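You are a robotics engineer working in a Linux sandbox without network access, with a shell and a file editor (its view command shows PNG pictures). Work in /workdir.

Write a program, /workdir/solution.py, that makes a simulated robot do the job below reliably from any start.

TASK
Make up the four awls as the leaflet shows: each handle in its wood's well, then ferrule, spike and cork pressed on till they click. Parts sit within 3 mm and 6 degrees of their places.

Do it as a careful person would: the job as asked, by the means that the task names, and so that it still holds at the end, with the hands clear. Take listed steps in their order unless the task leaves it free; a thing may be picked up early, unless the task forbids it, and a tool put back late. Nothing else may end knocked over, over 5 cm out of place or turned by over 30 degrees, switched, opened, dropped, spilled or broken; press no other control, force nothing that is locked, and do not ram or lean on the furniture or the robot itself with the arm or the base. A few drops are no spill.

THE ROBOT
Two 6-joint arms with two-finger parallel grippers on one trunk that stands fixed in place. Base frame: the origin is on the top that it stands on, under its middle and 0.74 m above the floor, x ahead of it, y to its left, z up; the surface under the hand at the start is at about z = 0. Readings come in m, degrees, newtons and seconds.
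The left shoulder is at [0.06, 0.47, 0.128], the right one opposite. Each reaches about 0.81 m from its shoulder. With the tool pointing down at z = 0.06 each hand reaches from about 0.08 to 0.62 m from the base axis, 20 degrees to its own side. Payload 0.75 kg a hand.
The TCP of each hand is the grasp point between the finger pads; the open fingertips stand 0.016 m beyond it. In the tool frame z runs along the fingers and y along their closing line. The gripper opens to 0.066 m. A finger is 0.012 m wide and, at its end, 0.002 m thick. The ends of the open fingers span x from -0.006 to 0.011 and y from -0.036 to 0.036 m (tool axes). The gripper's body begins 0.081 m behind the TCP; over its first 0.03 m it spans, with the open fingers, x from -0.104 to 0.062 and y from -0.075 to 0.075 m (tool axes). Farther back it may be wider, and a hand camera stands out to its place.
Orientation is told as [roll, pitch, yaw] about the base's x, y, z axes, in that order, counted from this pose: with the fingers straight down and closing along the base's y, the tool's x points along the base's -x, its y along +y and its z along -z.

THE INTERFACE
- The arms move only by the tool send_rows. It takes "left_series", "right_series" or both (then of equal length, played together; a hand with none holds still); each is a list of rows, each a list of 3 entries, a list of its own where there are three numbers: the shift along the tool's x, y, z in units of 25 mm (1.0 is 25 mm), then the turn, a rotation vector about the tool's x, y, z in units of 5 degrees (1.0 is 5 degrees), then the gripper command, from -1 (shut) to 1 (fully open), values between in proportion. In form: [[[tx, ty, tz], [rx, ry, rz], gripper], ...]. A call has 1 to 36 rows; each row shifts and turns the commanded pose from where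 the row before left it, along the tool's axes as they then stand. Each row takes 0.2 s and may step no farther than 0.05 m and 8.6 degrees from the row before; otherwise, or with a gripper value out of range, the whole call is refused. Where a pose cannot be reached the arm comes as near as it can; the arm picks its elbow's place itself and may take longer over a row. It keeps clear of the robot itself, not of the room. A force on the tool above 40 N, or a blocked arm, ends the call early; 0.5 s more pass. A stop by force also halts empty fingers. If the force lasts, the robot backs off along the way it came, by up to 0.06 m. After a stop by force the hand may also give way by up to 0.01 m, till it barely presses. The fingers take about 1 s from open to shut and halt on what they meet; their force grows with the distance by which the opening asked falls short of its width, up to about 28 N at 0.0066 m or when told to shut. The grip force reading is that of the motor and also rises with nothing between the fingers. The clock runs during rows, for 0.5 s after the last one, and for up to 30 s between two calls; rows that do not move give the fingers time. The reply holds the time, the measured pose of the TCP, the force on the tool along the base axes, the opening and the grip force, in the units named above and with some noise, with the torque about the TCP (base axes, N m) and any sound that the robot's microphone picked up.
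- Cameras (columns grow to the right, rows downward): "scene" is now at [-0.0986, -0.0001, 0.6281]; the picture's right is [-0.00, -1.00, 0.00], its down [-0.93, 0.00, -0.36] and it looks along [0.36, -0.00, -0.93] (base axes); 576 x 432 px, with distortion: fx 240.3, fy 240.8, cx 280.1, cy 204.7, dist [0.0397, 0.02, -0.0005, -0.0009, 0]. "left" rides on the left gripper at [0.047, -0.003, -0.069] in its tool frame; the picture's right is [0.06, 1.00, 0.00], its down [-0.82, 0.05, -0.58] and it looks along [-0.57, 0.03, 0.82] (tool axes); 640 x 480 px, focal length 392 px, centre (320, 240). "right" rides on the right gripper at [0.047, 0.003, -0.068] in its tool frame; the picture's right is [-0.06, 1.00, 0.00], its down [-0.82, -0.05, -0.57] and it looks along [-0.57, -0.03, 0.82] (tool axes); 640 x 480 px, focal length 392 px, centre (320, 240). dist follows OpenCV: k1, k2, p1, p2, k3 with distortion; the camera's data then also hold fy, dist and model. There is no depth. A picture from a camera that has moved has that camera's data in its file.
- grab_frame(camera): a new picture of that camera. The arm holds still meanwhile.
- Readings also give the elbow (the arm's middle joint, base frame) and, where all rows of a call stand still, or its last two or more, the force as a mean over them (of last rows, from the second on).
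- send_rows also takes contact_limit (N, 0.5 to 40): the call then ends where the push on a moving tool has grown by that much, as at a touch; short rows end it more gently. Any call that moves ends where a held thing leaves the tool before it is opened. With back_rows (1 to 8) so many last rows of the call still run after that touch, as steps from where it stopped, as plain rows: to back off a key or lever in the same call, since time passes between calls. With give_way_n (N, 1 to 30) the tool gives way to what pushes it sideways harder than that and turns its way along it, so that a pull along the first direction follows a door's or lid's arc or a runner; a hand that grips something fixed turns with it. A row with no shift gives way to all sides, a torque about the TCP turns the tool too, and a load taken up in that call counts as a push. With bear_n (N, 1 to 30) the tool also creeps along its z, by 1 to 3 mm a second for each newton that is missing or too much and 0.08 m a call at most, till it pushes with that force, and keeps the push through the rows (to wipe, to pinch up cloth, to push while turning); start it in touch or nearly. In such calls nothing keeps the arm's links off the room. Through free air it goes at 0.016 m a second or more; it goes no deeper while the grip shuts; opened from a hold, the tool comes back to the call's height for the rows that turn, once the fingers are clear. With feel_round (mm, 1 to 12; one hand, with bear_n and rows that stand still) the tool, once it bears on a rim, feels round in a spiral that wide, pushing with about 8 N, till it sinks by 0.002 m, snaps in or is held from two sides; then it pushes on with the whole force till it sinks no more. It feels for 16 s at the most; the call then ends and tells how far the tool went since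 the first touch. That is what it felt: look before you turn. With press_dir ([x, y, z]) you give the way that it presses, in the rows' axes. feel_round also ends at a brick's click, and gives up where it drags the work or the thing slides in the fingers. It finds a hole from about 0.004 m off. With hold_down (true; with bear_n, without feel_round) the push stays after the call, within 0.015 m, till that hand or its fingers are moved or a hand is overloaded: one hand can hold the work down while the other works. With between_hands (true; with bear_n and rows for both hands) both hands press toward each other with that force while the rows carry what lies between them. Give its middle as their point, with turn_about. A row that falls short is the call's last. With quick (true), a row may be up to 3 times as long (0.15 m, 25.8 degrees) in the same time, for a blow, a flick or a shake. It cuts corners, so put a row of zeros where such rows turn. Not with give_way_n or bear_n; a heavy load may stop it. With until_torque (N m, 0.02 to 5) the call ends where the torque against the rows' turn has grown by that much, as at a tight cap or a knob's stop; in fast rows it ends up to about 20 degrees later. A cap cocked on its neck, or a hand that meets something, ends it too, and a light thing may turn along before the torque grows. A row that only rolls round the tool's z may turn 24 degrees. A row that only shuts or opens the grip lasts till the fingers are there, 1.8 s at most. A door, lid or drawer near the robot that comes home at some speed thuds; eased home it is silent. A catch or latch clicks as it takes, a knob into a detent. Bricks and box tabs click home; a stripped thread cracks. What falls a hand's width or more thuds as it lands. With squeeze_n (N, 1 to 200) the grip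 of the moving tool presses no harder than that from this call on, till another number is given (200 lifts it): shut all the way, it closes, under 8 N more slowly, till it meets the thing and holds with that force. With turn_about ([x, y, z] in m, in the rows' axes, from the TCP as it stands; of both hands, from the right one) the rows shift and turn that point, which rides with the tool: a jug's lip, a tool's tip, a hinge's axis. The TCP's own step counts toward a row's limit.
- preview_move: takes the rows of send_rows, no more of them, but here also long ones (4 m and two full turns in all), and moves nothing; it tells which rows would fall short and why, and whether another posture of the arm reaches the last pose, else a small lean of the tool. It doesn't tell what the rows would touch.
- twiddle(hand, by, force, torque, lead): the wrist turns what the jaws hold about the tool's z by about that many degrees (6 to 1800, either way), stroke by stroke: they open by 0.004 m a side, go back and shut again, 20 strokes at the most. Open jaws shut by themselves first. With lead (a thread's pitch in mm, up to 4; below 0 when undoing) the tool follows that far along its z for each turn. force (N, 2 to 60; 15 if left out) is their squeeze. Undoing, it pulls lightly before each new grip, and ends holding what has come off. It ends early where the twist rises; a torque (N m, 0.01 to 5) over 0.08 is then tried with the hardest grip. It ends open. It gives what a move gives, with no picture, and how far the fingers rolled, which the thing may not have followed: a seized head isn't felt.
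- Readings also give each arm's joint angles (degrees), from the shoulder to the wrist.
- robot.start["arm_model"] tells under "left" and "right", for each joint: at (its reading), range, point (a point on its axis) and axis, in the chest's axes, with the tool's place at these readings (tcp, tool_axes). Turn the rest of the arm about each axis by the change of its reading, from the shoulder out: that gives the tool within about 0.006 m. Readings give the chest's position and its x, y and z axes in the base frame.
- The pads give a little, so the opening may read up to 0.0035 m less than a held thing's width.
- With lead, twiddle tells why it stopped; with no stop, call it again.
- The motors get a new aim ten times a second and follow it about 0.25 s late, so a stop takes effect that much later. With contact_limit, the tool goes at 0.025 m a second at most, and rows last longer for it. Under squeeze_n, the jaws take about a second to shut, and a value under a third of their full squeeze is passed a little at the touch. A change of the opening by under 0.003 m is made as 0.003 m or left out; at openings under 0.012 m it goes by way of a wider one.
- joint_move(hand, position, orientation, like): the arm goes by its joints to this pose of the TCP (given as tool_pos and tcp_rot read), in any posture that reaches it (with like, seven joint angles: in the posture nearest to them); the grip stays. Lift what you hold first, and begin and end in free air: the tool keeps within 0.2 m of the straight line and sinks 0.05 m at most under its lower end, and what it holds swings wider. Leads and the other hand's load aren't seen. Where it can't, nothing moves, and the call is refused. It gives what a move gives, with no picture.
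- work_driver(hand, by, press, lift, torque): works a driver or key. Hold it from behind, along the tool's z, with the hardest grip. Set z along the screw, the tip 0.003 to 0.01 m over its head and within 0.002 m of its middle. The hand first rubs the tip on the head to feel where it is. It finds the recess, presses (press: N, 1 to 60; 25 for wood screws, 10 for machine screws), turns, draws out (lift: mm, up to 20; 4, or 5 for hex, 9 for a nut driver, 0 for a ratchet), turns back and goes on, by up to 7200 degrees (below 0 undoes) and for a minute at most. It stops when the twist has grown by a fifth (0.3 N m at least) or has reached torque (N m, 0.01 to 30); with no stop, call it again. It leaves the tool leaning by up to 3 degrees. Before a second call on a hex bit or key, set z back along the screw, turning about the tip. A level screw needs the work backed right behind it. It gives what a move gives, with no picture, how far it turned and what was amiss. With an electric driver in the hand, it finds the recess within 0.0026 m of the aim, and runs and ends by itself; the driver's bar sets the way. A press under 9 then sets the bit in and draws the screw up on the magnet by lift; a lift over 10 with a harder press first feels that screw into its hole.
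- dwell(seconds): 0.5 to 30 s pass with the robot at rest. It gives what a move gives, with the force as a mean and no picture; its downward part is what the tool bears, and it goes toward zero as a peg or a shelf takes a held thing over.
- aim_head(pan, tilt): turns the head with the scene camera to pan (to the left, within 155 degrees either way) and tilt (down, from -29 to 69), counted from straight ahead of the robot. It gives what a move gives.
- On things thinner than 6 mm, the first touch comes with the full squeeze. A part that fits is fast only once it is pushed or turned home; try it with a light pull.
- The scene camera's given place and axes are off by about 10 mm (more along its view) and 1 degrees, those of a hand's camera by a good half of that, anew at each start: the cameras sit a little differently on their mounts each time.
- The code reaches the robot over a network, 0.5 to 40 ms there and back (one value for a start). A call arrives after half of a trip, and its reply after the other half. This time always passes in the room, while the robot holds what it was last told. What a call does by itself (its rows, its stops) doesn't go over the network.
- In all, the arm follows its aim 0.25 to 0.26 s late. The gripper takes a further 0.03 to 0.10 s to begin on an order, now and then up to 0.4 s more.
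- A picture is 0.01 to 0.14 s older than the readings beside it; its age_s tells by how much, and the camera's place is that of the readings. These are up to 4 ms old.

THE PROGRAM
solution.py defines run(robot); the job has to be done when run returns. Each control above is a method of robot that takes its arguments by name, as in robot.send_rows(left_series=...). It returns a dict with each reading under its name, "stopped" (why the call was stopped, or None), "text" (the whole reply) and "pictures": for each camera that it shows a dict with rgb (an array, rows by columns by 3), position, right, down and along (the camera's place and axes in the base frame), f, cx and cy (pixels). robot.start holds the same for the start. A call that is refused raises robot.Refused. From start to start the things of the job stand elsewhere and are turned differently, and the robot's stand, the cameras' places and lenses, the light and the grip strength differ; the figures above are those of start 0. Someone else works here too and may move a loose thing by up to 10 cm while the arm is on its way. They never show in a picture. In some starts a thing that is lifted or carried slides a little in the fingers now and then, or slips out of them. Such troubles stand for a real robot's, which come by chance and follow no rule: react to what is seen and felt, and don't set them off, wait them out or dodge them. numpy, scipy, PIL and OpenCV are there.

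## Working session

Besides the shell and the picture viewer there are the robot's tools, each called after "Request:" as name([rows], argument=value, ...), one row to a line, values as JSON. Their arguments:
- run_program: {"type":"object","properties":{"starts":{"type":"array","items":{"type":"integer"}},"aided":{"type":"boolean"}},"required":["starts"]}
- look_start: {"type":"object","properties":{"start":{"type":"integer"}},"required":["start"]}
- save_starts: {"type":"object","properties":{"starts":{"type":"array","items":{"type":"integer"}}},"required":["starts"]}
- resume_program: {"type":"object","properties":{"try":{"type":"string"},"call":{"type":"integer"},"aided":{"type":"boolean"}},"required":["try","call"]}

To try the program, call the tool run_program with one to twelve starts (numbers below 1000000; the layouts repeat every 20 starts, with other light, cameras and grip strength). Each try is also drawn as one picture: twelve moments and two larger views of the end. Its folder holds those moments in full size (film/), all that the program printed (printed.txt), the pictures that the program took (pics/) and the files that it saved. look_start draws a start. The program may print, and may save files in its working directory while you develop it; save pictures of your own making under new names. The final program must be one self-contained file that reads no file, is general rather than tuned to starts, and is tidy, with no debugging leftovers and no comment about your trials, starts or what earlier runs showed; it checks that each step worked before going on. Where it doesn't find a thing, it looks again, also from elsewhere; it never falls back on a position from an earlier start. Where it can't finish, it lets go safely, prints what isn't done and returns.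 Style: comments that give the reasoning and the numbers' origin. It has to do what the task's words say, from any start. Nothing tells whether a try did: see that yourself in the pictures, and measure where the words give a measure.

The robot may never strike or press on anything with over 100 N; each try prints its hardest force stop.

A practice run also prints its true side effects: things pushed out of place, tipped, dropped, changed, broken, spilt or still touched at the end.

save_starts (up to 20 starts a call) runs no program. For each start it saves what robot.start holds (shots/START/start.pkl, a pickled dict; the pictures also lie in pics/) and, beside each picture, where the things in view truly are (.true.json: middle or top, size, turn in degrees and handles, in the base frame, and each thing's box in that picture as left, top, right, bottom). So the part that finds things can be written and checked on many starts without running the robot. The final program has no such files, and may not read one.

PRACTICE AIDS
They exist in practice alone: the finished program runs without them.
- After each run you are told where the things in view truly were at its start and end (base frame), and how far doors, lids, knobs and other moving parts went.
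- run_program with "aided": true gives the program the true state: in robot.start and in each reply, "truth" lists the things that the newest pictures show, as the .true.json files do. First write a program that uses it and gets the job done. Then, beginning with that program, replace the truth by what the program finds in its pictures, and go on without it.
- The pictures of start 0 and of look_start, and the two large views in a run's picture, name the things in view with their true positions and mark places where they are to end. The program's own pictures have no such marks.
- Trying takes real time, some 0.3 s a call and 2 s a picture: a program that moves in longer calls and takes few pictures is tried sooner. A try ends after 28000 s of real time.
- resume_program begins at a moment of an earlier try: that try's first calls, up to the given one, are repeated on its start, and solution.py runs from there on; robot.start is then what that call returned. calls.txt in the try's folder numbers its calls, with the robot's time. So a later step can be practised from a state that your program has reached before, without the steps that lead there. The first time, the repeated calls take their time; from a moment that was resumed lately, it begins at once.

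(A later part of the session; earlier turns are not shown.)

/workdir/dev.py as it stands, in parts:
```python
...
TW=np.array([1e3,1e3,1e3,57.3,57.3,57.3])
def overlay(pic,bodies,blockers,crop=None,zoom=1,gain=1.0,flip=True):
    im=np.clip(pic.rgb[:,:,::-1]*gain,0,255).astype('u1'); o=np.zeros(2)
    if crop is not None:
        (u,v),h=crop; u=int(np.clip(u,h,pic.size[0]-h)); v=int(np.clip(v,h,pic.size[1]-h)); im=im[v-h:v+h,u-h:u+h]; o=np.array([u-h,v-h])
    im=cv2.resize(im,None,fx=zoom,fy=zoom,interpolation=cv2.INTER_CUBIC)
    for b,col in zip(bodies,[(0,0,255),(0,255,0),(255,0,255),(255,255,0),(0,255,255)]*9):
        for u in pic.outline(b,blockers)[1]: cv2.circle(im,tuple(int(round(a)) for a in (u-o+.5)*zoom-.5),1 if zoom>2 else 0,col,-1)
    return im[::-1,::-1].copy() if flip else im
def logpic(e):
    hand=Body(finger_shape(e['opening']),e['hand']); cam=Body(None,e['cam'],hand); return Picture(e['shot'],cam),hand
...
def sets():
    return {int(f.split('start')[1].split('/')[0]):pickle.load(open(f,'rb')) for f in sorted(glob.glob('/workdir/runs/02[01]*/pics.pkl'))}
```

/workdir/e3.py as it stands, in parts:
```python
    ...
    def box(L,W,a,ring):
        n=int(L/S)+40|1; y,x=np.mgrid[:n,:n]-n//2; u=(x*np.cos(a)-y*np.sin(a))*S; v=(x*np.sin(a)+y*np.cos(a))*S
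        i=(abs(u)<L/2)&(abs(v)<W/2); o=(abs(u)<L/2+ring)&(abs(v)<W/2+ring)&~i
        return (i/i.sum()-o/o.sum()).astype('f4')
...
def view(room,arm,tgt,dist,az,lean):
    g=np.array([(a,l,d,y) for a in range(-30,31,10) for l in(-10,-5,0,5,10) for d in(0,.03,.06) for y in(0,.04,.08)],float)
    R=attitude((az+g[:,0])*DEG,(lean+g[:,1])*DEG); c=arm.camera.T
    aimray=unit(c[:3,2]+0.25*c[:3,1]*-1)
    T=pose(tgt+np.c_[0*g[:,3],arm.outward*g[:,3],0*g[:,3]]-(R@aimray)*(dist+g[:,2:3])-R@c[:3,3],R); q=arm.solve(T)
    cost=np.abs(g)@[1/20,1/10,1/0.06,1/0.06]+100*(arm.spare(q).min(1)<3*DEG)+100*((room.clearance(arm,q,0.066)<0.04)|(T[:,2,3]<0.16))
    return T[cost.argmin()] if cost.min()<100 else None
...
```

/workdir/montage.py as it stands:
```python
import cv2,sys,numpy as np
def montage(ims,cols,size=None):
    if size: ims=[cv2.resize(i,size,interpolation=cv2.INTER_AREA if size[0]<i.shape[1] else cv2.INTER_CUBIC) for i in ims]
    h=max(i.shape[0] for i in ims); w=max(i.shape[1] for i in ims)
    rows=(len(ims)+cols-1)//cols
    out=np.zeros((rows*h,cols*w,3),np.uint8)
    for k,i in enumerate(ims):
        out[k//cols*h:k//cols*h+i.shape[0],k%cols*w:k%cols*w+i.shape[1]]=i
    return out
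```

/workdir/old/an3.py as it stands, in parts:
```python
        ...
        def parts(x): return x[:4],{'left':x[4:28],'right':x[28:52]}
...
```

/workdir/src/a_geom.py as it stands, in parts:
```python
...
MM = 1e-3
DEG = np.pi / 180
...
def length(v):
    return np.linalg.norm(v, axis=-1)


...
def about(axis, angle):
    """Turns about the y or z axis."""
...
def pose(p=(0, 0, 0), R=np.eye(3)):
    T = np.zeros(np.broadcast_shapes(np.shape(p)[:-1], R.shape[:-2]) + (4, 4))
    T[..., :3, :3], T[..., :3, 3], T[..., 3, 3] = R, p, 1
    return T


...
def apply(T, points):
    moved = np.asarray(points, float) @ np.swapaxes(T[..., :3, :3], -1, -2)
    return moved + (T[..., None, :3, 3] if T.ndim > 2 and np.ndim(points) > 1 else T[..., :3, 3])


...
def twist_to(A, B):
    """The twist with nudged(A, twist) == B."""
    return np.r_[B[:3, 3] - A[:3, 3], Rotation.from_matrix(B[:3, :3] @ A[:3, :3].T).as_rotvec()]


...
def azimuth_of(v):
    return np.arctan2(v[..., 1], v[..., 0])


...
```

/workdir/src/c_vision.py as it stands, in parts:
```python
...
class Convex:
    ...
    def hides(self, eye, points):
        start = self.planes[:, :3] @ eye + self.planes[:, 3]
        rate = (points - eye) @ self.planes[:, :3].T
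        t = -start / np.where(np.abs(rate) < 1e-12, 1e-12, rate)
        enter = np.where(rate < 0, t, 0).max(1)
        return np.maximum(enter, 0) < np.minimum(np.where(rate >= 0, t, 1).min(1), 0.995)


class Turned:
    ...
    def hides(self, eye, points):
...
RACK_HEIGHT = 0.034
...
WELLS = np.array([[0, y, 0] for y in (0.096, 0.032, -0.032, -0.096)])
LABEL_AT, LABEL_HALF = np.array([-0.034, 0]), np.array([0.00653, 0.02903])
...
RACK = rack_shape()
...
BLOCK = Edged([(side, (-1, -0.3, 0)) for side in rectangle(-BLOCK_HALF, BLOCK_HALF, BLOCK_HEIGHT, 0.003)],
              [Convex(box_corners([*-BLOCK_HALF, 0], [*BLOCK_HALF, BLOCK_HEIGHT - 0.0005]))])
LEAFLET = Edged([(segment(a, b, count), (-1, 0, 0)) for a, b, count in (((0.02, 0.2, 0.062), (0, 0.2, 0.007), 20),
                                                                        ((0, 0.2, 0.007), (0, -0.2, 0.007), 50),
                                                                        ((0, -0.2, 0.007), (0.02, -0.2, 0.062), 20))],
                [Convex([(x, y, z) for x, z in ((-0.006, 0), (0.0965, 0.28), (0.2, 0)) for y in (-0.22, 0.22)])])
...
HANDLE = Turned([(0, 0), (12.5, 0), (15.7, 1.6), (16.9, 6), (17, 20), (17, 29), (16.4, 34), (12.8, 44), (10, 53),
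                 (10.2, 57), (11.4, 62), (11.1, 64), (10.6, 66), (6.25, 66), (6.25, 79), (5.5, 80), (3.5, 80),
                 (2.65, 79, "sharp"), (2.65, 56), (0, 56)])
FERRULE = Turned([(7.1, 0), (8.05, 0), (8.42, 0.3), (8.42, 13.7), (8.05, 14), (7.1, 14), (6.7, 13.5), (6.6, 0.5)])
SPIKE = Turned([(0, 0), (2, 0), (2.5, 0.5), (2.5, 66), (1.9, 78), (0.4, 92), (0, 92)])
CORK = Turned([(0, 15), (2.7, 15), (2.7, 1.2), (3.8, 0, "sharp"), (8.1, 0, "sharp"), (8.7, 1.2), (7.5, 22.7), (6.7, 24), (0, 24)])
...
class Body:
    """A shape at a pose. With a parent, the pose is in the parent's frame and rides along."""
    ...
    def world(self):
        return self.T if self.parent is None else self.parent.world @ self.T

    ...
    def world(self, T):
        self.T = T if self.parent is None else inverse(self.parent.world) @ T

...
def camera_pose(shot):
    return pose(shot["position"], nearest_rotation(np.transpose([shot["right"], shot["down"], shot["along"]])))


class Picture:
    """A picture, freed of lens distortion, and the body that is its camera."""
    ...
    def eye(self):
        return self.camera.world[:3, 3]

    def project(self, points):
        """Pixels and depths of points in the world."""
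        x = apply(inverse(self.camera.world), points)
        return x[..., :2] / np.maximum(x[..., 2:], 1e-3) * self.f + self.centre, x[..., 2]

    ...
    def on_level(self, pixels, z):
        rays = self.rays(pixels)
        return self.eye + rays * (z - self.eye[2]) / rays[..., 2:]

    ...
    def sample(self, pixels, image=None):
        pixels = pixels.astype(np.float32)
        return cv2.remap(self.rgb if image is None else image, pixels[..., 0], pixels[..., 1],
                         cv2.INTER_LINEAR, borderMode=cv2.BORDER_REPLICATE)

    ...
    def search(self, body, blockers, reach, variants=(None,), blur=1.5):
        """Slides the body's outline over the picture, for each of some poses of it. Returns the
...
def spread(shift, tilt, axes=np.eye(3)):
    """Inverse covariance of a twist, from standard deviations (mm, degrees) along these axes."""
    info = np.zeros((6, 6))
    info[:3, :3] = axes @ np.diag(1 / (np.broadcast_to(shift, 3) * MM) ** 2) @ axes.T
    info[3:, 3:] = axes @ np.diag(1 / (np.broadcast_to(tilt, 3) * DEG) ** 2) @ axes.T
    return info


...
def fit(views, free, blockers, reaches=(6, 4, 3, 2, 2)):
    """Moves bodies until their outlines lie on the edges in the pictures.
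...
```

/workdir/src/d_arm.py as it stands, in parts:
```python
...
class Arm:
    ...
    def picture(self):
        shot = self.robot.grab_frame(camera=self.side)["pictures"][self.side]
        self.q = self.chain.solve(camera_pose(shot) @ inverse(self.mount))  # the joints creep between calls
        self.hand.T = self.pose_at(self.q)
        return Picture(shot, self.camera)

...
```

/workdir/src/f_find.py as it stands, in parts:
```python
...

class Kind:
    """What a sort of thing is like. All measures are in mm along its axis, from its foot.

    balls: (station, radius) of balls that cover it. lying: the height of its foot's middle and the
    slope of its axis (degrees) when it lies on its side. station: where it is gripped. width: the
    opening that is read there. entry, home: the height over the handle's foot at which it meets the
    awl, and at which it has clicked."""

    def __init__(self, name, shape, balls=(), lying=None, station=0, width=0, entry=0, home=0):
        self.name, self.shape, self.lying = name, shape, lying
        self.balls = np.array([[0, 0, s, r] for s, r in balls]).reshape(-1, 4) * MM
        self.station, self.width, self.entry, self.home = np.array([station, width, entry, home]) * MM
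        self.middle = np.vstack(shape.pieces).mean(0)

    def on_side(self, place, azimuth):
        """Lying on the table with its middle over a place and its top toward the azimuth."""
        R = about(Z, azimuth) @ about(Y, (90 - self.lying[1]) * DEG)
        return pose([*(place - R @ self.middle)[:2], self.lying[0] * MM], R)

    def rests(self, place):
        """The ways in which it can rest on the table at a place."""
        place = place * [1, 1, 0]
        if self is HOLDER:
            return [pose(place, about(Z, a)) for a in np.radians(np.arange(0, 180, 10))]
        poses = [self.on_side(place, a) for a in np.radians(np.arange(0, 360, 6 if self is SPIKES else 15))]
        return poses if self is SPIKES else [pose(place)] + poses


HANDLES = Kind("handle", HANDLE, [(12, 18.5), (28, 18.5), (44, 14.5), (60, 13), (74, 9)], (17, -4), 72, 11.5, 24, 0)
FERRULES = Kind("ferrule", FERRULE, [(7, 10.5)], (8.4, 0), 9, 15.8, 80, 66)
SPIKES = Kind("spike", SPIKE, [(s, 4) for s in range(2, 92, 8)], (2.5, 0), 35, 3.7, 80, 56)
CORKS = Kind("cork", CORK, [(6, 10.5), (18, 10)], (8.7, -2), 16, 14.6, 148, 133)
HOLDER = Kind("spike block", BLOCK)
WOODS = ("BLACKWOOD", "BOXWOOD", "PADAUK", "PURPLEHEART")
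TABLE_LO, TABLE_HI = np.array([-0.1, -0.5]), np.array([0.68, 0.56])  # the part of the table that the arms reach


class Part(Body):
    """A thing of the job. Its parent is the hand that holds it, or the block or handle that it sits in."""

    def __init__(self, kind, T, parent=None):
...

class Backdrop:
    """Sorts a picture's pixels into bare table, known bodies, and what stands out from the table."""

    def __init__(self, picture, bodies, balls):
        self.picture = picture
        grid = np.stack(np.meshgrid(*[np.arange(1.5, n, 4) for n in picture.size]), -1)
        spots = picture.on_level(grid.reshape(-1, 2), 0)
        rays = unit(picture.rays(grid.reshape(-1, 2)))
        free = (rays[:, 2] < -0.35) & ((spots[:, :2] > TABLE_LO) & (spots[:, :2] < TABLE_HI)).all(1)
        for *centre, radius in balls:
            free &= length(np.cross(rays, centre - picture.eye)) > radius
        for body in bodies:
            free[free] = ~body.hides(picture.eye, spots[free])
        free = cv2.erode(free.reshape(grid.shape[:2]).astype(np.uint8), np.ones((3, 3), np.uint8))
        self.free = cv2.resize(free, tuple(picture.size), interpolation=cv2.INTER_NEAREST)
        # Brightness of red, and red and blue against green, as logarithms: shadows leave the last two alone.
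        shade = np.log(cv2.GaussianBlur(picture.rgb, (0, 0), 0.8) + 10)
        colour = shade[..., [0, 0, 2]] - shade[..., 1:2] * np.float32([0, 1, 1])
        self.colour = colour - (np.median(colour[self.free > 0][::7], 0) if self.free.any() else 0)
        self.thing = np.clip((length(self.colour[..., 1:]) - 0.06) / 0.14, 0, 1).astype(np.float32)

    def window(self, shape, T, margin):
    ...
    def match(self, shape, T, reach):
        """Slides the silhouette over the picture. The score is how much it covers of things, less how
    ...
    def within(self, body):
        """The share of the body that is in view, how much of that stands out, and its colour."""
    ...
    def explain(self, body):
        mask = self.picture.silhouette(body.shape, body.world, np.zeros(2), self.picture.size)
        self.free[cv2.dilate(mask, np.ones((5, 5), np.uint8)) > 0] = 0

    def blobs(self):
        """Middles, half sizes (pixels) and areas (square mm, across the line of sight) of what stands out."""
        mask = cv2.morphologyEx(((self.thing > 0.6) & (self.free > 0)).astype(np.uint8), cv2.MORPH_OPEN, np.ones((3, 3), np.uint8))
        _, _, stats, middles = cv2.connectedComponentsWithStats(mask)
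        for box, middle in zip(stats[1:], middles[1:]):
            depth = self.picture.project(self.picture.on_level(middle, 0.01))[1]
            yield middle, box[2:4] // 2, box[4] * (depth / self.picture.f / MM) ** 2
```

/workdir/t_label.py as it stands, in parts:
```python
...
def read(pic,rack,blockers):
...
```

```bash
cd /workdir && python - <<'E'
p='src/f_find.py'; s=open(p).read()
a=s.index("class Kind:"); b=s.index("class Backdrop:")
s=s[:a]+'''class Kind:
    """What a sort of thing is like. Measures are given in mm along its axis, from its foot.

    colour: the middle and half the range of what Backdrop measures on it. areas: the least and the
    most that it covers in a view (square mm). balls: (station, radius) of balls that cover it.
    lying: the height of its foot's middle and the slope of its axis (degrees) when on its side.
    station, width: where it is gripped, and the opening that is read there. entry, home: the height
    over the handle's foot at which its foot meets the awl (or the well), and at which it is seated."""

    def __init__(self, name, shape, colour, areas, balls=(), lying=None, station=0, width=0, entry=0, home=0):
        self.name, self.shape, self.colour, self.areas, self.lying = name, shape, np.array(colour), areas, lying
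        self.balls = np.array([[0, 0, s, r] for s, r in balls]).reshape(-1, 4) * MM
        self.station, self.width, self.entry, self.home = np.array([station, width, entry, home]) * MM
        self.middle = np.vstack(shape.pieces).mean(0)

    def on_side(self, place, azimuth):
        """Lying on the table with its middle over a place and its top toward the azimuth."""
        R = about(Z, azimuth) @ about(Y, (90 - self.lying[1]) * DEG)
        return pose([*(place - R @ self.middle)[:2], self.lying[0] * MM], R)

    def rests(self, picture, pixel):
        """The ways in which it can rest on the table with its middle at a pixel."""
        place = picture.on_level(pixel, self.middle[2]) * [1, 1, 0]
        if self is HOLDER:
            return [pose(place, about(Z, a)) for a in np.radians(np.arange(0, 180, 8))]
        azimuths = np.radians(np.arange(0, 360 if self is HANDLES else 180, 4 if self is SPIKES else 15))
        lying = [self.on_side(picture.on_level(pixel, self.lying[0] * MM), a) for a in azimuths]
        return lying if self is SPIKES else [pose(place)] + lying


HANDLES = Kind("handle", HANDLE, [(0, 0.5, 0), (0.8, 0.4, 0.5)], (500, 9000),
               [(12, 18.5), (28, 18.5), (44, 14.5), (60, 13), (74, 9)], (17, -4), 74, 11.5, 24, 0)
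FERRULES = Kind("ferrule", FERRULE, [(-0.15, 0.3, -0.4), (0.37, 0.12, 0.34)], (50, 9000), [(7, 10.5)], (8.4, 0), 9, 15.8, 80, 66)
SPIKES = Kind("spike", SPIKE, [(0, 0.2, 0), (1, 0.2, 0.2)], (100, 900), [(s, 4) for s in range(2, 92, 8)], (2.5, 0), 40, 3.7, 80, 56)
CORKS = Kind("cork", CORK, [(0.54, 0.34, -0.24), (0.26, 0.1, 0.08)], (120, 9000), [(6, 10.5), (18, 10)], (8.7, -2), 16, 14.6, 148, 133)
HOLDER = Kind("spike block", BLOCK, [(0.55, 0.38, -0.28), (0.3, 0.12, 0.12)], (4500, 20000))
WOODS = {"BLACKWOOD": (-0.7, 0.21, -0.02), "BOXWOOD": (0.54, 0.37, -0.57), "PADAUK": (0.25, 0.9, -0.2), "PURPLEHEART": (-0.22, 0.63, 0.37)}
TABLE_LO, TABLE_HI = np.array([-0.1, -0.5]), np.array([0.68, 0.56])  # the part of the table that the arms reach


class Part(Body):
    """A thing of the job. Its parent is the hand that holds it, or the block or handle that it sits in."""

    def __init__(self, kind, T, parent=None):
        super().__init__(kind.shape, T, parent)
        self.kind, self.wood, self.seated, self.clicked = kind, None, False, False

    @property
    def middle(self):
        return apply(self.world, self.kind.middle)

    @property
    def upright(self):
        return self.world[2, 2] > np.cos(20 * DEG)

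    def balls(self, T):
        return np.c_[apply(T, self.kind.balls[:, :3]), self.kind.balls[:, 3]]

    def attach(self, parent):
        T, self.parent = self.world, parent
        self.world = T

    def settle(self):
        """Puts it exactly on the table, standing or lying."""
        if self.upright:
            self.T = pose(self.middle * [1, 1, 0], about(Z, azimuth_of(self.T[:3, 0])))
        else:
            self.T = self.kind.on_side(self.middle, azimuth_of(self.T[:3, 2]))

    def fit_on_table(self, picture, blockers):
        """Lays its outline on the picture's edges; lying, it is tried both ways round."""
        guesses, results = [self.T], []
        if not self.upright and self.kind in (CORKS, SPIKES):
            guesses.append(self.kind.on_side(self.middle, azimuth_of(-self.T[:3, 2])))
        for self.T in guesses:
            doubt = spread([4, 4, 0.6], [0.5, 0.5, 10])
            if not self.upright:
                doubt = spread([4, 4, 0.6], [5, 5 if self.kind is HANDLES else 1.5, 12], about(Z, azimuth_of(self.T[:3, 2])))
            scale = picture.f * MM / length(self.middle - picture.eye)  # pixels per mm
            reaches = (10,) * (self.kind is HOLDER) + (max(4, 2 * scale), 3, 2, 2)
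            results.append((fit([(picture, self)], [(self, self.T, doubt)], blockers, reaches)[0][0], self.T))
        quality, self.T = max(results, key=lambda result: result[0].closeness)
        self.settle()
        return quality


'''+s[b:]
s=s.replace('''        self.thing = np.clip((length(self.colour[..., 1:]) - 0.06) / 0.14, 0, 1).astype(np.float32)
''','''        dark = np.clip(-self.colour[..., 0] - 0.4, 0, 0.3) / 4  # blackwood has little colour
        self.thing = np.clip((length(self.colour[..., 1:]) + dark - 0.06) / 0.14, 0, 1).astype(np.float32)
''')
s+='''
    def recognise(self, kind, guesses, reach, blockers):
        """Tries these poses for a thing. Returns a merit and the thing, if silhouette, colour and edges agree."""
        score, T = max((self.match(kind.shape, T, reach) for T in guesses), key=lambda result: result[0])
        part = Part(kind, T)
        seen, _, colour = self.within(part)
        if score < 0.4 or seen < 0.6 or (np.abs(colour - kind.colour[0]) / kind.colour[1]).max() > 1.8:
            return None
        quality = part.fit_on_table(self.picture, blockers)
        if kind is HANDLES:  # light changes the brightness more than the hue
            misfit, part.wood = min((length((colour - WOODS[wood]) * [0.5, 1, 1]), wood) for wood in WOODS)
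            if misfit > 0.3:
                return None
        part.dbg = (score, seen, colour, quality)
        return (score + quality.closeness, part) if quality.share > 0.55 and score + quality.share > 1.15 else None

    def discover(self, blockers):
        """The things that explain the blobs. The largest go first, since they may touch smaller ones."""
        found, tried = [], []
        while len(tried) < 30:
            fresh = [blob for blob in self.blobs() if all(length(blob[0] - other) > 2 for other in tried)]
            if not fresh:
                break
            pixel, half, area, colour = max(fresh, key=lambda blob: blob[2])
            tried.append(pixel)
            results = []
            for kind in (HOLDER, HANDLES, CORKS, FERRULES, SPIKES):
                if kind.areas[0] < area < kind.areas[1] and not any(part.kind in (HOLDER, HANDLES) for _, part in results):
                    result = self.recognise(kind, kind.rests(self.picture, pixel), 4 + half // 2, blockers + found)
                    results += [result] if result else []
            if results:
                found.append(max(results, key=lambda result: result[0])[1])
                self.explain(found[-1])
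        return found


def lettering(word, size):
    ink = cv2.putText(np.zeros((120, 900), np.uint8), word, (10, 90), cv2.FONT_HERSHEY_SIMPLEX, 3, 255, 12)
    x, y, width, height = cv2.boundingRect(ink)
    return cv2.resize(ink[y:y + height, x:x + width].astype(np.float32), size, interpolation=cv2.INTER_AREA)


def read_labels(picture, rack, blockers):
    """For each well, how like each wood's name its label is; zeros where the label is not in clear view."""
    likeness = np.zeros((4, 4))
    x, y = np.meshgrid(*[np.arange(half - 0.8 * MM, 0.8 * MM - half, -0.25 * MM) for half in LABEL_HALF], indexing="ij")
    for k, well in enumerate(WELLS):
        points = apply(rack.T, well + np.c_[x.ravel() + LABEL_AT[0], y.ravel(), 0 * x.ravel()])
        pixels, depth = picture.project(points)
        if picture.inside(pixels).all() and depth.max() < 0.36 and not any(b.hides(picture.eye, points[::7]).any() for b in blockers):
            grey = picture.sample(pixels.reshape(*x.shape, 2)).mean(2)
            ink = np.clip(1 - grey / np.percentile(grey, 85), 0, 1)
            columns, rows = (np.flatnonzero(inked >= 0.4 * inked.max()) for inked in (ink.max(0), ink.mean(1)))
            ink = cv2.GaussianBlur(ink[rows[0]:rows[-1] + 1, columns[0]:columns[-1] + 1], (0, 0), 1)
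            for j, word in enumerate(WOODS):
                model = cv2.GaussianBlur(lettering(word, ink.shape[::-1]), (0, 0), 2)
                likeness[k, j] = cv2.matchTemplate(ink, model, cv2.TM_CCOEFF_NORMED)[0, 0]
    return likeness


def find_rack(picture):
    """The rack and the leaflet behind it, roughly, from the head's picture: the rack is the bar of pale
    wood that best fills a box of its size. Returns None if there is none."""
    cell = 2 * MM
    x, y = np.meshgrid(np.arange(0.6, 0.05, -cell), np.arange(0.45, -0.45, -cell), indexing="ij")
    shade = np.log(picture.sample(picture.project(np.stack([x, y, 0 * x + RACK_HEIGHT], -1))[0]) + 8)
    red, green, _ = np.moveaxis(shade - np.median(shade, (0, 1)), -1, 0)
    wood = np.clip((red - green) / 0.4, 0, 1) * np.clip(red / 0.6, 0, 1)
    down, across = (np.mgrid[:185, :185] - 92) * cell
    results = []
    for yaw in np.radians(np.arange(-20, 21, 2)):
        beyond = np.maximum(np.abs(across * np.cos(yaw) - down * np.sin(yaw)) - 0.145, np.abs(across * np.sin(yaw) + down * np.cos(yaw)) - 0.04)
        inside, rim = beyond < 0, (beyond >= 0) & (beyond < 0.02)
        _, score, _, (u, v) = cv2.minMaxLoc(cv2.filter2D(wood, -1, inside / inside.sum() - rim / rim.sum()))
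        results.append((score, pose([x[v, u], y[v, u], RACK_HEIGHT], about(Z, yaw))))
    score, T = max(results, key=lambda result: result[0])
    rack = Body(RACK, T)
    rack.T = picture.search(rack, [], 10, [T @ pose([0.012, 0, 0], about(Z, a * DEG)) for a in (-2, 0, 2)], blur=1.2)[1]
    leaflet = Body(LEAFLET, pose([0.16, 0, -RACK_HEIGHT]), rack)
    sure, leaflet.world = picture.search(leaflet, [], 50, [leaflet.world @ pose(R=about(Z, a * DEG)) for a in range(-8, 9, 2)], blur=2)
    for body in (rack, leaflet):
        level = body.world.copy()
        level[2, 3] = RACK_HEIGHT if body is rack else 0
        fit([(picture, body)], [(body, level, spread([20, 20, 0.1], [0.1, 0.1, 3]))], [], (6, 4, 3, 2, 2) if body is leaflet else (3, 2, 2))
    print('rack', score, sure)
    return (rack.T, leaflet.T) if score > 0.3 and sure > 0.5 else None
'''
s=s.replace('''            yield middle, box[2:4] // 2, box[4] * (depth / self.picture.f / MM) ** 2''','''            area = box[4] * (depth / self.picture.f / MM) ** 2
            if area > 50:
                yield middle, box[2:4] // 2, area, None''')
open(p,'w').write(s)
E
cat > t_det.py <<'E'
from dev import *
D=sets(); allT=pickle.load(open('allT.pkl','rb'))
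BALLS=[[0,0,0.02,0.055]]+[[-0.13*z,0,z,0.035] for z in np.arange(0.06,0.6,0.04)]+[[0.06,s*0.47,z,r] for s in(1,-1) for z,r in((0,0.11),(0.1,0.075))]
t0=time.time(); n=0; stats=Counter(); bad=[]
for s,(P,x) in D.items():
    if len(sys.argv)>1 and str(s) not in sys.argv[1:]: continue
    shot=P[0]['shot']; R,L=find_rack(Picture(shot,Body(None,camera_pose(shot)))); print(s,twist_to(P[-1]['rack'],R)*TW,twist_to(np.eye(4),L)*TW)
    seen=Counter()
    for k,e in enumerate(P):
        if e['tag']!='survey' or (s==7 and e['side']=='right'): continue
        pic,hand=logpic(e); rack=Body(RACK,e['rack']); leaf=Body(LEAFLET,L,rack); bl=[hand,rack,leaf]; bd=Backdrop(pic,bl,BALLS); n+=1
        vis=[i for i,t in enumerate(allT[s]) if 'spike' not in t['name'] and bd.within(Part(FERRULES,pose(np.array(t['centre'])-[0,0,0.007])))[0]>0.99]
        got=set()
        for p in bd.discover(bl):
            d=length(p.middle-pic.eye)
            if p.kind is HOLDER:
                c=np.mean([t['centre'] for t in allT[s] if 'spike' in t['name']],0); err=length((p.middle-c)[:2]); ok=err<0.01; nm='block'; seen['block']+=ok
            else:
                i,t=min(enumerate(allT[s]),key=lambda t:length((t[1]['centre']-p.middle)[:2])); err=length((t['centre']-p.middle)[:2]); nm=t['name']
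                ok=err<0.01 and p.kind.name in nm and (p.wood is None or p.wood.lower() in nm) and p.upright==(p.kind is not CORKS)
                if ok: got.add(i); seen[i]+=1
                if ok and p.kind is CORKS:
                    da=abs((azimuth_of(p.T[:3,2])/DEG-t['yaw']+180)%360-180); stats['cork dir',da<20,d<0.3]+=1
            stats[p.kind.name,ok]+=1
            if not ok: print('  BAD',s,k,p.kind.name,p.wood,p.upright,nm,'%.3f d=%.2f'%(err,d),np.r_[p.dbg[0],p.dbg[1],p.dbg[2],p.dbg[3]]); bad.append(overlay(pic,[p],[],(pic.project(p.middle)[0],50),2))
        for i in set(vis)-got:
            t=allT[s][i]; d=length(t['centre']-pic.eye); stats['missed',t['name'],d<0.4]+=1
            if d<0.4: bad.append(overlay(pic,[],[],(pic.project(np.array(t['centre']))[0],50),2))
    print('   never',[t['name'] for i,t in enumerate(allT[s]) if not seen[i] and 'spike' not in t['name']],seen['block'])
print((time.time()-t0)/n); [print(k,v) for k,v in sorted(stats.items(),key=str)]
if bad: cv2.imwrite('v/a.png',montage(bad[:60],10))
E
python t_det.py
```

```text
rack 0.6155213117599487 0.8301260887790041
2 [16.37 -8.21 -0.04  0.00  0.01 -0.20] [143.73  24.62 -33.96   0.01   0.00   0.59]
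  BAD 2 6 ferrule None False purpleheart handle 0.113 d=0.40 [ 0.60  0.83  0.41  0.16 -0.07  0.56 35.00  0.44]
  BAD 2 6 ferrule None False brass ferrule 0.052 d=0.40 [ 0.55  1.00  0.18  0.13 -0.08  0.69 82.00  0.47]
  BAD 2 7 ferrule None False boxwood handle 0.005 d=0.47 [ 0.56  0.98  0.26  0.40 -0.63  0.79 66.00  0.54]
  BAD 2 7 ferrule None False boxwood handle 0.013 d=0.47 [ 0.80  0.76  0.25  0.39 -0.53  0.72 49.00  0.52]
  BAD 2 8 ferrule None False steel spike 0.017 d=0.49 [ 0.66  0.82 -0.13  0.43 -0.32  0.75 63.00  0.60]
  BAD 2 8 ferrule None False purpleheart handle 0.114 d=0.43 [ 0.62  1.00  0.34  0.14 -0.07  0.66 75.00  0.49]
  BAD 2 8 ferrule None False brass ferrule 0.006 d=0.34 [ 0.62  0.73 -0.21  0.10 -0.18  0.58 25.00  0.39]
  BAD 2 14 spike block None True block 0.024 d=0.41 [ 0.48  0.60  0.46  0.37 -0.17  0.87 54.00  0.84]
  BAD 2 14 handle BOXWOOD False boxwood handle 0.028 d=0.51 [  0.92   0.84   0.36   0.40  -0.63   0.66 134.00   0.52]
  BAD 2 14 cork None False steel spike 0.019 d=0.40 [ 0.79  0.83  0.24  0.38 -0.20  0.57 44.00  0.48]
  BAD 2 14 ferrule None False brass ferrule 0.002 d=0.40 [ 0.96  1.00  0.03  0.31 -0.49  0.80 92.00  0.62]
  BAD 2 14 cork None True cork guard 0.005 d=0.41 [ 0.72  0.77  0.51  0.38 -0.26  0.68 39.00  0.51]
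  BAD 2 14 ferrule None False cork guard 0.113 d=0.34 [ 0.69  1.00  0.29  0.16 -0.08  0.67 75.00  0.53]
  BAD 2 15 ferrule None False brass ferrule 0.100 d=0.41 [ 0.67  0.77  0.43  0.16 -0.07  0.67 42.00  0.48]
  BAD 2 17 ferrule None False brass ferrule 0.100 d=0.44 [ 0.70  0.89  0.32  0.17 -0.08  0.57 64.00  0.40]
  BAD 2 17 ferrule None False padauk handle 0.119 d=0.48 [ 0.57  0.94  0.29  0.14 -0.06  0.63 72.00  0.47]
   never [] 2
rack 0.611420750617981 0.9677189961188987
1 [-10.91   3.72  -0.30  -0.00   0.00  -0.30] [144.03  39.41 -33.98   0.04  -0.01  -0.00]
  BAD 1 7 cork None True cork guard 0.004 d=0.46 [  0.96   1.00   0.63   0.34  -0.21   0.96 103.00   0.71]
  BAD 1 11 ferrule None False purpleheart handle 0.167 d=0.36 [ 0.65  1.00  0.26  0.16 -0.08  0.63 76.00  0.49]
  BAD 1 15 spike None False steel spike 0.032 d=0.55 [  0.79   0.99   0.36   0.32  -0.17   0.93 199.00   0.75]
  BAD 1 15 ferrule None False brass ferrule 0.005 d=0.59 [ 0.52  0.69 -0.17  0.13 -0.23  0.83 65.00  0.68]
  BAD 1 16 handle BLACKWOOD False blackwood handle 0.031 d=0.50 [  0.67   0.73  -0.78   0.20  -0.01   0.73 106.00   0.62]
  BAD 1 16 ferrule None False brass ferrule 0.006 d=0.62 [  0.97   1.00  -0.33   0.25  -0.57   0.89 103.00   0.64]
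  BAD 1 16 cork None True cork guard 0.006 d=0.34 [ 0.88  0.79  0.69  0.29 -0.18  0.77 34.00  0.64]
  BAD 1 17 spike None False steel spike 0.061 d=0.46 [  0.41   0.77  -0.07   0.11  -0.05   0.92 112.00   0.81]
  BAD 1 17 spike None False steel spike 0.063 d=0.47 [  0.41   0.70  -0.17   0.10  -0.06   0.84 111.00   0.72]
  BAD 1 18 spike None False steel spike 0.084 d=0.52 [  0.51   0.75  -0.11   0.14  -0.08   0.84 143.00   0.63]
  BAD 1 18 spike None False steel spike 0.082 d=0.51 [  0.48   0.72  -0.04   0.13  -0.06   0.89 142.00   0.68]
  BAD 1 19 ferrule None False cork guard 0.105 d=0.35 [ 0.58  1.00  0.18  0.13 -0.06  0.59 66.00  0.41]
   never [] 4
rack 0.6382595300674438 0.7772015938993361
10 [4.37 5.05 0.17 0.01 0.00 0.69] [165.22 -24.18 -34.00   0.00   0.00  -0.30]
  BAD 10 7 ferrule None False brass ferrule 0.008 d=0.40 [ 0.82  0.80 -0.14  0.28 -0.27  0.74 67.00  0.52]
  BAD 10 7 ferrule None False cork guard 0.056 d=0.61 [ 0.50  1.00  0.01  0.12 -0.05  0.99 87.00  0.79]
  BAD 10 8 ferrule None True brass ferrule 0.011 d=0.46 [  0.98   1.00  -0.17   0.29  -0.52   0.96 113.00   0.86]
  BAD 10 8 ferrule None False brass ferrule 0.008 d=0.37 [ 0.91  1.00  0.09  0.30 -0.27  0.80 93.00  0.51]
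  BAD 10 9 ferrule None False brass ferrule 0.011 d=0.41 [ 0.99  1.00  0.12  0.29 -0.43  0.83 95.00  0.69]
  BAD 10 10 ferrule None True brass ferrule 0.010 d=0.43 [  0.97   1.00  -0.02   0.29  -0.44   0.91 111.00   0.81]
  BAD 10 10 ferrule None False boxwood handle 0.015 d=0.38 [ 0.68  0.77  0.24  0.37 -0.53  0.56 53.00  0.48]
  BAD 10 10 ferrule None False brass ferrule 0.011 d=0.50 [ 0.93  0.76 -0.33  0.26 -0.43  0.73 47.00  0.45]
  BAD 10 11 ferrule None False cork guard 0.120 d=0.40 [ 0.71  1.00  0.25  0.18 -0.08  0.61 71.00  0.50]
  BAD 10 14 handle BLACKWOOD False blackwood handle 0.032 d=0.46 [  0.89   0.93  -0.78   0.21  -0.01   0.73 153.00   0.57]
  BAD 10 14 handle BOXWOOD False boxwood handle 0.034 d=0.58 [ 0.85  0.75  0.56  0.38 -0.59  0.99 80.00  0.90]
  BAD 10 14 ferrule None False brass ferrule 0.009 d=0.43 [  0.87   1.00  -0.24   0.29  -0.41   0.88 100.00   0.74]
  BAD 10 14 ferrule None True brass ferrule 0.012 d=0.51 [  0.98   1.00  -0.20   0.25  -0.41   0.98 110.00   0.87]
  BAD 10 15 ferrule None False cork guard 0.008 d=0.41 [ 0.94  0.90  0.46  0.37 -0.25  0.80 66.00  0.65]
  BAD 10 16 ferrule None False steel spike 0.078 d=0.33 [ 0.58  1.00  0.20  0.14 -0.06  0.61 68.00  0.48]
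  BAD 10 17 cork None False cork guard 0.012 d=0.48 [  0.94   1.00   0.58   0.34  -0.26   0.98 169.00   0.93]
  BAD 10 17 ferrule None True brass ferrule 0.010 d=0.43 [  0.99   1.00  -0.25   0.26  -0.39   0.90 110.00   0.82]
  BAD 10 17 ferrule None False steel spike 0.073 d=0.34 [ 0.61  1.00  0.18  0.14 -0.07  0.64 72.00  0.45]
  BAD 10 18 ferrule None False cork guard 0.066 d=0.34 [ 0.69  1.00  0.26  0.17 -0.08  0.73 83.00  0.60]
   never ['brass ferrule'] 4
rack 0.5387418866157532 0.7624963897078192
14 [22.43 17.29 -0.00 -0.00 -0.01  0.40] [168.92  -7.67 -34.03  -0.00   0.00  -0.16]
  BAD 14 11 cork None False brass ferrule 0.002 d=0.36 [ 0.81  1.00  0.23  0.24 -0.18  0.63 67.00  0.47]
  BAD 14 18 ferrule None False steel spike 0.022 d=0.36 [ 0.69  0.76  0.30  0.38 -0.22  0.93 64.00  0.83]
  BAD 14 18 ferrule None False cork guard 0.007 d=0.44 [ 0.94  0.76  0.30  0.41 -0.27  0.89 65.00  0.81]
  BAD 14 18 ferrule None False steel spike 0.073 d=0.35 [ 0.63  1.00  0.21  0.16 -0.09  0.60 68.00  0.40]
  BAD 14 18 ferrule None False brass ferrule 0.017 d=0.42 [ 0.61  0.82  0.30  0.17 -0.08  0.69 71.00  0.53]
  BAD 14 19 ferrule None False brass ferrule 0.004 d=0.49 [ 0.89  0.87 -0.35  0.34 -0.65  0.83 96.00  0.68]
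  BAD 14 19 ferrule None False steel spike 0.072 d=0.34 [ 0.63  1.00  0.25  0.15 -0.08  0.62 70.00  0.49]
  BAD 14 20 ferrule None False steel spike 0.068 d=0.36 [ 0.63  1.00  0.26  0.15 -0.08  0.61 69.00  0.46]
  BAD 14 21 ferrule None False steel spike 0.069 d=0.38 [ 0.64  1.00  0.19  0.15 -0.09  0.75 86.00  0.51]
  BAD 14 21 ferrule None False steel spike 0.102 d=0.36 [ 0.59  1.00  0.17  0.13 -0.07  0.72 82.00  0.50]
  BAD 14 22 ferrule None False cork guard 0.057 d=0.37 [ 0.64  1.00  0.28  0.16 -0.09  0.55 63.00  0.36]
   never [] 4
rack 0.6060534715652466 0.8428288510493019
16 [-10.59  -9.00   0.34   0.01   0.01  -1.07] [165.49 -19.91 -33.98  -0.00   0.00   0.64]
  BAD 16 6 ferrule None False brass ferrule 0.001 d=0.51 [ 0.95  0.79  0.37  0.37 -0.45  0.85 84.00  0.52]
  BAD 16 7 ferrule None False cork guard 0.077 d=0.38 [ 0.59  0.76  0.40  0.39 -0.24  0.66 51.00  0.47]
  BAD 16 7 spike None False steel spike 0.062 d=0.56 [  0.64   0.75   0.11   0.15  -0.07   0.99 150.00   0.81]
  BAD 16 8 ferrule None False boxwood handle 0.011 d=0.38 [ 0.55  0.74 -0.02  0.30 -0.35  0.74 32.00  0.53]
  BAD 16 9 cork None True brass ferrule 0.001 d=0.35 [  0.80   1.00   0.13   0.29  -0.32   1.00 106.00   0.95]
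  BAD 16 9 ferrule None False cork guard 0.088 d=0.48 [ 0.48  0.77  0.03  0.12 -0.06  0.86 51.00  0.61]
  BAD 16 10 cork None False steel spike 0.021 d=0.46 [ 0.65  0.90  0.15  0.45 -0.31  0.81 60.00  0.71]
  BAD 16 10 cork None False cork guard 0.077 d=0.37 [ 0.89  0.77  0.47  0.43 -0.29  0.89 65.00  0.72]
  BAD 16 13 spike block None True block 0.062 d=0.35 [ 0.58  0.75  0.63  0.37 -0.21  0.60 58.00  0.57]
  BAD 16 13 handle BLACKWOOD False blackwood handle 0.017 d=0.60 [ 0.51  0.74 -0.80  0.09 -0.02  0.67 56.00  0.48]
  BAD 16 13 ferrule None False brass ferrule 0.003 d=0.58 [  0.96   1.00   0.17   0.33  -0.51   0.83 102.00   0.64]
  BAD 16 13 ferrule None False brass ferrule 0.003 d=0.54 [ 0.88  0.86  0.04  0.39 -0.54  0.84 93.00  0.69]
  BAD 16 15 ferrule None False steel spike 0.134 d=0.34 [ 0.59  1.00  0.21  0.13 -0.06  0.66 78.00  0.49]
  BAD 16 16 cork None False cork guard 0.079 d=0.38 [ 0.86  0.76  0.49  0.42 -0.28  0.97 65.00  0.91]
  BAD 16 16 ferrule None False cork guard 0.006 d=0.41 [ 0.93  0.86  0.20  0.42 -0.26  0.57 62.00  0.35]
  BAD 16 16 ferrule None False brass ferrule 0.146 d=0.35 [ 0.64  1.00  0.28  0.15 -0.08  0.57 63.00  0.38]
   never ['leaflet'] 4
rack 0.6772869229316711 0.9393616832289301
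19 [-5.06 -8.09  0.33 -0.00 -0.00 -0.42] [150.44 -39.34 -33.98   0.01  -0.01   1.80]
  BAD 19 6 spike None False brass ferrule 0.050 d=0.58 [  0.76   0.74   0.12   0.19  -0.11   0.91 115.00   0.73]
  BAD 19 6 ferrule None False brass ferrule 0.082 d=0.44 [ 0.56  0.77  0.06  0.13 -0.08  0.62 59.00  0.42]
  BAD 19 7 spike None False steel spike 0.052 d=0.47 [  0.50   0.75   0.07   0.13  -0.07   0.93 114.00   0.81]
  BAD 19 7 spike None False brass ferrule 0.024 d=0.52 [  0.51   0.75  -0.00   0.13  -0.07   0.87 138.00   0.67]
  BAD 19 7 spike None False steel spike 0.044 d=0.48 [ 0.42  0.64  0.04  0.13 -0.07  0.92 97.00  0.76]
  BAD 19 10 cork None False cork guard 0.011 d=0.60 [  0.98   1.00   0.48   0.26  -0.18   1.00 108.00   0.91]
  BAD 19 13 ferrule None False cork guard 0.160 d=0.37 [ 0.58  0.89  0.15  0.13 -0.08  0.62 49.00  0.49]
  BAD 19 13 ferrule None False cork guard 0.019 d=0.36 [ 0.61  0.74  0.17  0.15 -0.07  0.57 65.00  0.45]
  BAD 19 14 handle BLACKWOOD False blackwood handle 0.025 d=0.56 [  0.88   0.94  -0.74   0.21  -0.02   0.95 120.00   0.79]
  BAD 19 14 handle BOXWOOD False boxwood handle 0.030 d=0.46 [ 0.78  0.74  0.53  0.33 -0.58  0.82 89.00  0.73]
  BAD 19 14 handle PADAUK False padauk handle 0.017 d=0.62 [ 0.75  0.77 -0.10  0.80 -0.16  0.64 59.00  0.50]
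  BAD 19 14 ferrule None False cork guard 0.119 d=0.38 [ 0.64  0.75  0.33  0.16 -0.06  0.57 41.00  0.42]
  BAD 19 16 spike block None True block 0.012 d=0.44 [ 0.73  0.68  0.59  0.33 -0.19  0.90 71.00  0.85]
  BAD 19 16 ferrule None False cork guard 0.165 d=0.34 [ 0.55  1.00  0.25  0.13 -0.05  0.60 69.00  0.47]
  BAD 19 17 ferrule None False cork guard 0.011 d=0.44 [ 0.63  0.76  0.17  0.37 -0.26  0.58 38.00  0.40]
   never ['brass ferrule', 'cork guard'] 6
rack 0.6520870327949524 0.9900998544044753
7 [-23.40  -0.31   0.88  -0.00   0.00  -1.24] [157.66 -22.04 -34.02  -0.05   0.01  -0.22]
  BAD 7 6 cork None False cork guard 0.011 d=0.59 [  0.95   1.00   0.61   0.38  -0.23   1.00 108.00   0.94]
  BAD 7 6 cork None True brass ferrule 0.005 d=0.35 [ 0.93  1.00  0.12  0.25 -0.23  0.84 87.00  0.67]
  BAD 7 6 spike None False steel spike 0.068 d=0.51 [  0.50   0.74   0.09   0.14  -0.05   0.85 125.00   0.58]
  BAD 7 6 spike None False cork guard 0.041 d=0.53 [  0.41   0.76   0.05   0.11  -0.04   0.78 124.00   0.70]
  BAD 7 9 ferrule None False brass ferrule 0.022 d=0.41 [ 0.71  1.00  0.24  0.17 -0.07  0.62 71.00  0.44]
  BAD 7 9 ferrule None False brass ferrule 0.087 d=0.35 [ 0.70  0.76  0.23  0.18 -0.10  0.75 52.00  0.53]
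   never ['cork guard'] 2
rack 0.6450570821762085 0.9786177925565919
9 [-19.60  13.67   0.08  -0.00  -0.00   0.22] [157.66 -45.34 -34.02  -0.01   0.01   0.04]
  BAD 9 7 handle PURPLEHEART False purpleheart handle 0.031 d=0.54 [  0.86   0.81  -0.31   0.63   0.37   0.71 140.00   0.49]
  BAD 9 7 spike None False steel spike 0.019 d=0.62 [ 0.62  0.75 -0.31  0.23 -0.15  0.56 44.00  0.52]
  BAD 9 8 ferrule None False brass ferrule 0.003 d=0.42 [ 0.92  0.78 -0.52  0.24 -0.48  0.55 36.00  0.40]
  BAD 9 11 ferrule None False brass ferrule 0.084 d=0.38 [ 0.59  1.00  0.36  0.16 -0.06  0.56 63.00  0.46]
  BAD 9 16 cork None True steel spike 0.023 d=0.50 [ 0.52  1.00  0.28  0.38 -0.23  0.67 72.00  0.51]
  BAD 9 16 handle PURPLEHEART False purpleheart handle 0.027 d=0.60 [ 0.82  0.80 -0.50  0.58  0.34  1.00 88.00  0.90]
  BAD 9 16 ferrule None False cork guard 0.052 d=0.40 [ 0.60  1.00  0.14  0.14 -0.07  0.66 77.00  0.46]
  BAD 9 17 handle PADAUK False padauk handle 0.027 d=0.61 [ 0.85  0.81 -0.11  0.88 -0.22  0.99 88.00  0.84]
  BAD 9 17 ferrule None False boxwood handle 0.008 d=0.59 [ 0.77  0.74  0.12  0.33 -0.60  0.66 78.00  0.50]
  BAD 9 17 ferrule None False cork guard 0.053 d=0.35 [ 0.61  1.00  0.15  0.14 -0.08  0.63 72.00  0.42]
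  BAD 9 18 ferrule None False cork guard 0.056 d=0.35 [ 0.63  1.00  0.34  0.15 -0.06  0.62 70.00  0.51]
  BAD 9 18 ferrule None False brass ferrule 0.039 d=0.41 [ 0.58  0.76  0.47  0.15 -0.05  0.70 48.00  0.56]
  BAD 9 19 ferrule None False steel spike 0.148 d=0.34 [ 0.57  1.00  0.22  0.14 -0.05  0.61 71.00  0.45]
  BAD 9 20 spike None False cork guard 0.231 d=0.44 [ 0.57  0.76  0.62  0.13  0.10  0.90 82.00  0.85]
  BAD 9 20 ferrule None False steel spike 0.223 d=0.35 [ 0.58  1.00  0.21  0.15 -0.07  0.63 74.00  0.46]
  BAD 9 20 ferrule None False steel spike 0.148 d=0.36 [ 0.55  1.00  0.13  0.12 -0.07  0.69 79.00  0.46]
  BAD 9 21 ferrule None False cork guard 0.003 d=0.37 [ 0.88  0.73  0.50  0.23 -0.16  0.74 54.00  0.61]
  BAD 9 21 ferrule None False cork guard 0.054 d=0.34 [ 0.60  1.00  0.08  0.14 -0.09  0.65 73.00  0.50]
   never [] 4
1.8337627828937688
('cork dir', np.False_, np.False_) 5
('cork dir', np.True_, np.False_) 107
('cork', np.False_) 14
('cork', np.True_) 112
('ferrule', np.False_) 71
('ferrule', np.True_) 98
('handle', np.False_) 11
('handle', np.True_) 88
('missed', 'blackwood handle', np.False_) 2
('missed', 'brass ferrule', np.False_) 10
('missed', 'brass ferrule', np.True_) 4
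('missed', 'cork guard', np.False_) 4
('spike block', np.False_) 3
('spike block', np.True_) 30
('spike', np.False_) 14
```

```bash
cd /workdir && python - <<'E'
p='src/f_find.py'; s=open(p).read()
a=s.index("    def rests(self"); b=s.index("HANDLES = Kind")
s=s[:a]+'''    def rests(self, picture, pixel):
        """The ways in which it can rest on the table with its middle at a pixel: first those in
        which it is laid out, then those in which it may end after a fall."""
        place = picture.on_level(pixel, self.middle[2]) * [1, 1, 0]
        if self is HOLDER:
            return [[pose(place, about(Z, a)) for a in np.radians(np.arange(-90, 90, 8))]]
        azimuths = np.radians(np.arange(0, 360 if self is HANDLES else 180, 4 if self is SPIKES else 18))
        lying = [self.on_side(picture.on_level(pixel, self.lying[0] * MM), a) for a in azimuths]
        return [lying] if self is SPIKES else [lying, [pose(place)]] if self is CORKS else [[pose(place)], lying]


'''+s[b:]
s=s.replace("[(-0.15, 0.3, -0.4), (0.37, 0.12, 0.34)], (50, 9000)","[(-0.15, 0.33, -0.4), (0.37, 0.08, 0.24)], (50, 900)").replace("(0.26, 0.1, 0.08)], (120, 9000)","(0.26, 0.08, 0.08)], (120, 1300)")
a=s.index("    def blobs(self):"); b=s.index("def lettering")
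s=s[:a]+'''    def blobs(self):
        """Middles, half sizes (pixels) and areas (square mm, across the line of sight) of what stands out."""
        mask = cv2.morphologyEx(((self.thing > 0.7) & (self.free > 0)).astype(np.uint8), cv2.MORPH_OPEN, np.ones((3, 3), np.uint8))
        _, _, stats, middles = cv2.connectedComponentsWithStats(mask)
        for box, middle in zip(stats[1:], middles[1:]):
            place = self.picture.on_level(middle, 0.01)
            area = box[4] * (self.picture.project(place)[1] / self.picture.f / MM) ** 2
            if area > 50 and self.in_range(place, self.picture.eye):
                yield middle, box[2:4] // 2, area

    @staticmethod
    def in_range(places, eye):
        """Small parts are told apart up to 0.45 m away, and looking down by 35 degrees or more."""
        return length(places - eye) < min(0.45, eye[2] / np.sin(35 * DEG))

    def recognise(self, kind, guesses, reach, blockers):
        """Tries these poses for a thing. Returns a merit and the thing, if silhouette, colour and edges
        agree. The mat's own pale flecks score up to 0.7 as small parts."""
        score, T = max((self.match(kind.shape, T, reach) for T in guesses), key=lambda result: result[0])
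        part = Part(kind, T)
        seen, _, colour = self.within(part)
        small = kind in (FERRULES, CORKS)
        if score < (0.68 if small else 0.55) or seen < (0.92 if small else 0.8) or (np.abs(colour - kind.colour[0]) > 1.8 * kind.colour[1]).any():
            return 0, None
        quality = part.fit_on_table(self.picture, blockers)
        if kind is HANDLES:  # light changes the brightness more than the hue
            misfit, part.wood = min((length((colour - WOODS[wood]) * [0.5, 1, 1]), wood) for wood in WOODS)
            if misfit > 0.3:
                return 0, None
        part.range = length(part.middle - self.picture.eye)
        part.dbg = (score, seen, colour, quality)
        return (score + quality.closeness, part) if quality.share > 0.6 and score + quality.share > 1.45 else (0, None)

    def discover(self, kinds, blockers):
        """The things that explain the blobs. The largest go first, since they may touch smaller ones."""
        found, tried = [], []
        while len(tried) < 30:
            fresh = [blob for blob in self.blobs() if all(length(blob[0] - other) > 2 for other in tried)]
            if not fresh:
                break
            pixel, half, area = max(fresh, key=lambda blob: blob[2])
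            tried.append(pixel)
            best, thing = 0, None
            for kind in kinds:
                if kind.areas[0] < area < kind.areas[1] and (thing is None or thing.kind is CORKS):
                    for fallen, guesses in enumerate(kind.rests(self.picture, pixel)):
                        if not fallen or best < 1.6:
                            merit, part = self.recognise(kind, guesses, 4 + half // 2, blockers + found)
                            if merit - 0.25 * fallen > max(best, 1.1):
                                best, thing = merit - 0.25 * fallen, part
            if thing:
                found.append(thing)
                self.explain(thing)
        return found


'''+s[b:]
s=s.replace("self.kind, self.wood, self.seated, self.clicked = kind, None, False, False","self.kind, self.wood, self.seated, self.clicked = kind, None, False, False\n        self.range = 0  # how far off the camera was that placed it")
s=s.replace("    print('rack', score, sure)\n","")
open(p,'w').write(s)
s=open('t_det.py').read()
s=s.replace("bd.discover(bl)","bd.discover((HOLDER,HANDLES,CORKS,FERRULES),bl)").replace("err<0.01","err<0.014").replace("; print(s,twist_to(P[-1]['rack'],R)*TW,twist_to(np.eye(4),L)*TW)","").replace("d<0.3]","d<0.36]")
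s=s.replace("if d<0.4: bad","if bd.in_range(np.array(t['centre']),pic.eye): bad").replace("d<0.4]+=1","bd.in_range(np.array(t['centre']),pic.eye)]+=1")
open('t_det.py','w').write(s)
E
python t_det.py
```

```text
   never ['purpleheart handle'] 1
   never [] 0
   never ['cork guard'] 3
   never ['cork guard'] 3
   never ['cork guard', 'leaflet'] 1
   never ['brass ferrule', 'cork guard'] 3
   never ['cork guard', 'cork guard', 'cork guard'] 0
   never ['cork guard'] 1
0.5383415973349793
('cork dir', np.False_, np.False_) 2
('cork dir', np.True_, np.False_) 48
('cork dir', np.True_, np.True_) 24
('cork', np.True_) 74
('ferrule', np.True_) 78
('handle', np.True_) 70
('missed', 'blackwood handle', np.False_) 2
('missed', 'blackwood handle', np.True_) 1
('missed', 'boxwood handle', np.False_) 1
('missed', 'boxwood handle', np.True_) 1
('missed', 'brass ferrule', np.False_) 23
('missed', 'cork guard', np.False_) 25
('missed', 'cork guard', np.True_) 2
('missed', 'padauk handle', np.False_) 2
('missed', 'purpleheart handle', np.False_) 3
('missed', 'purpleheart handle', np.True_) 2
('spike block', np.True_) 12
```

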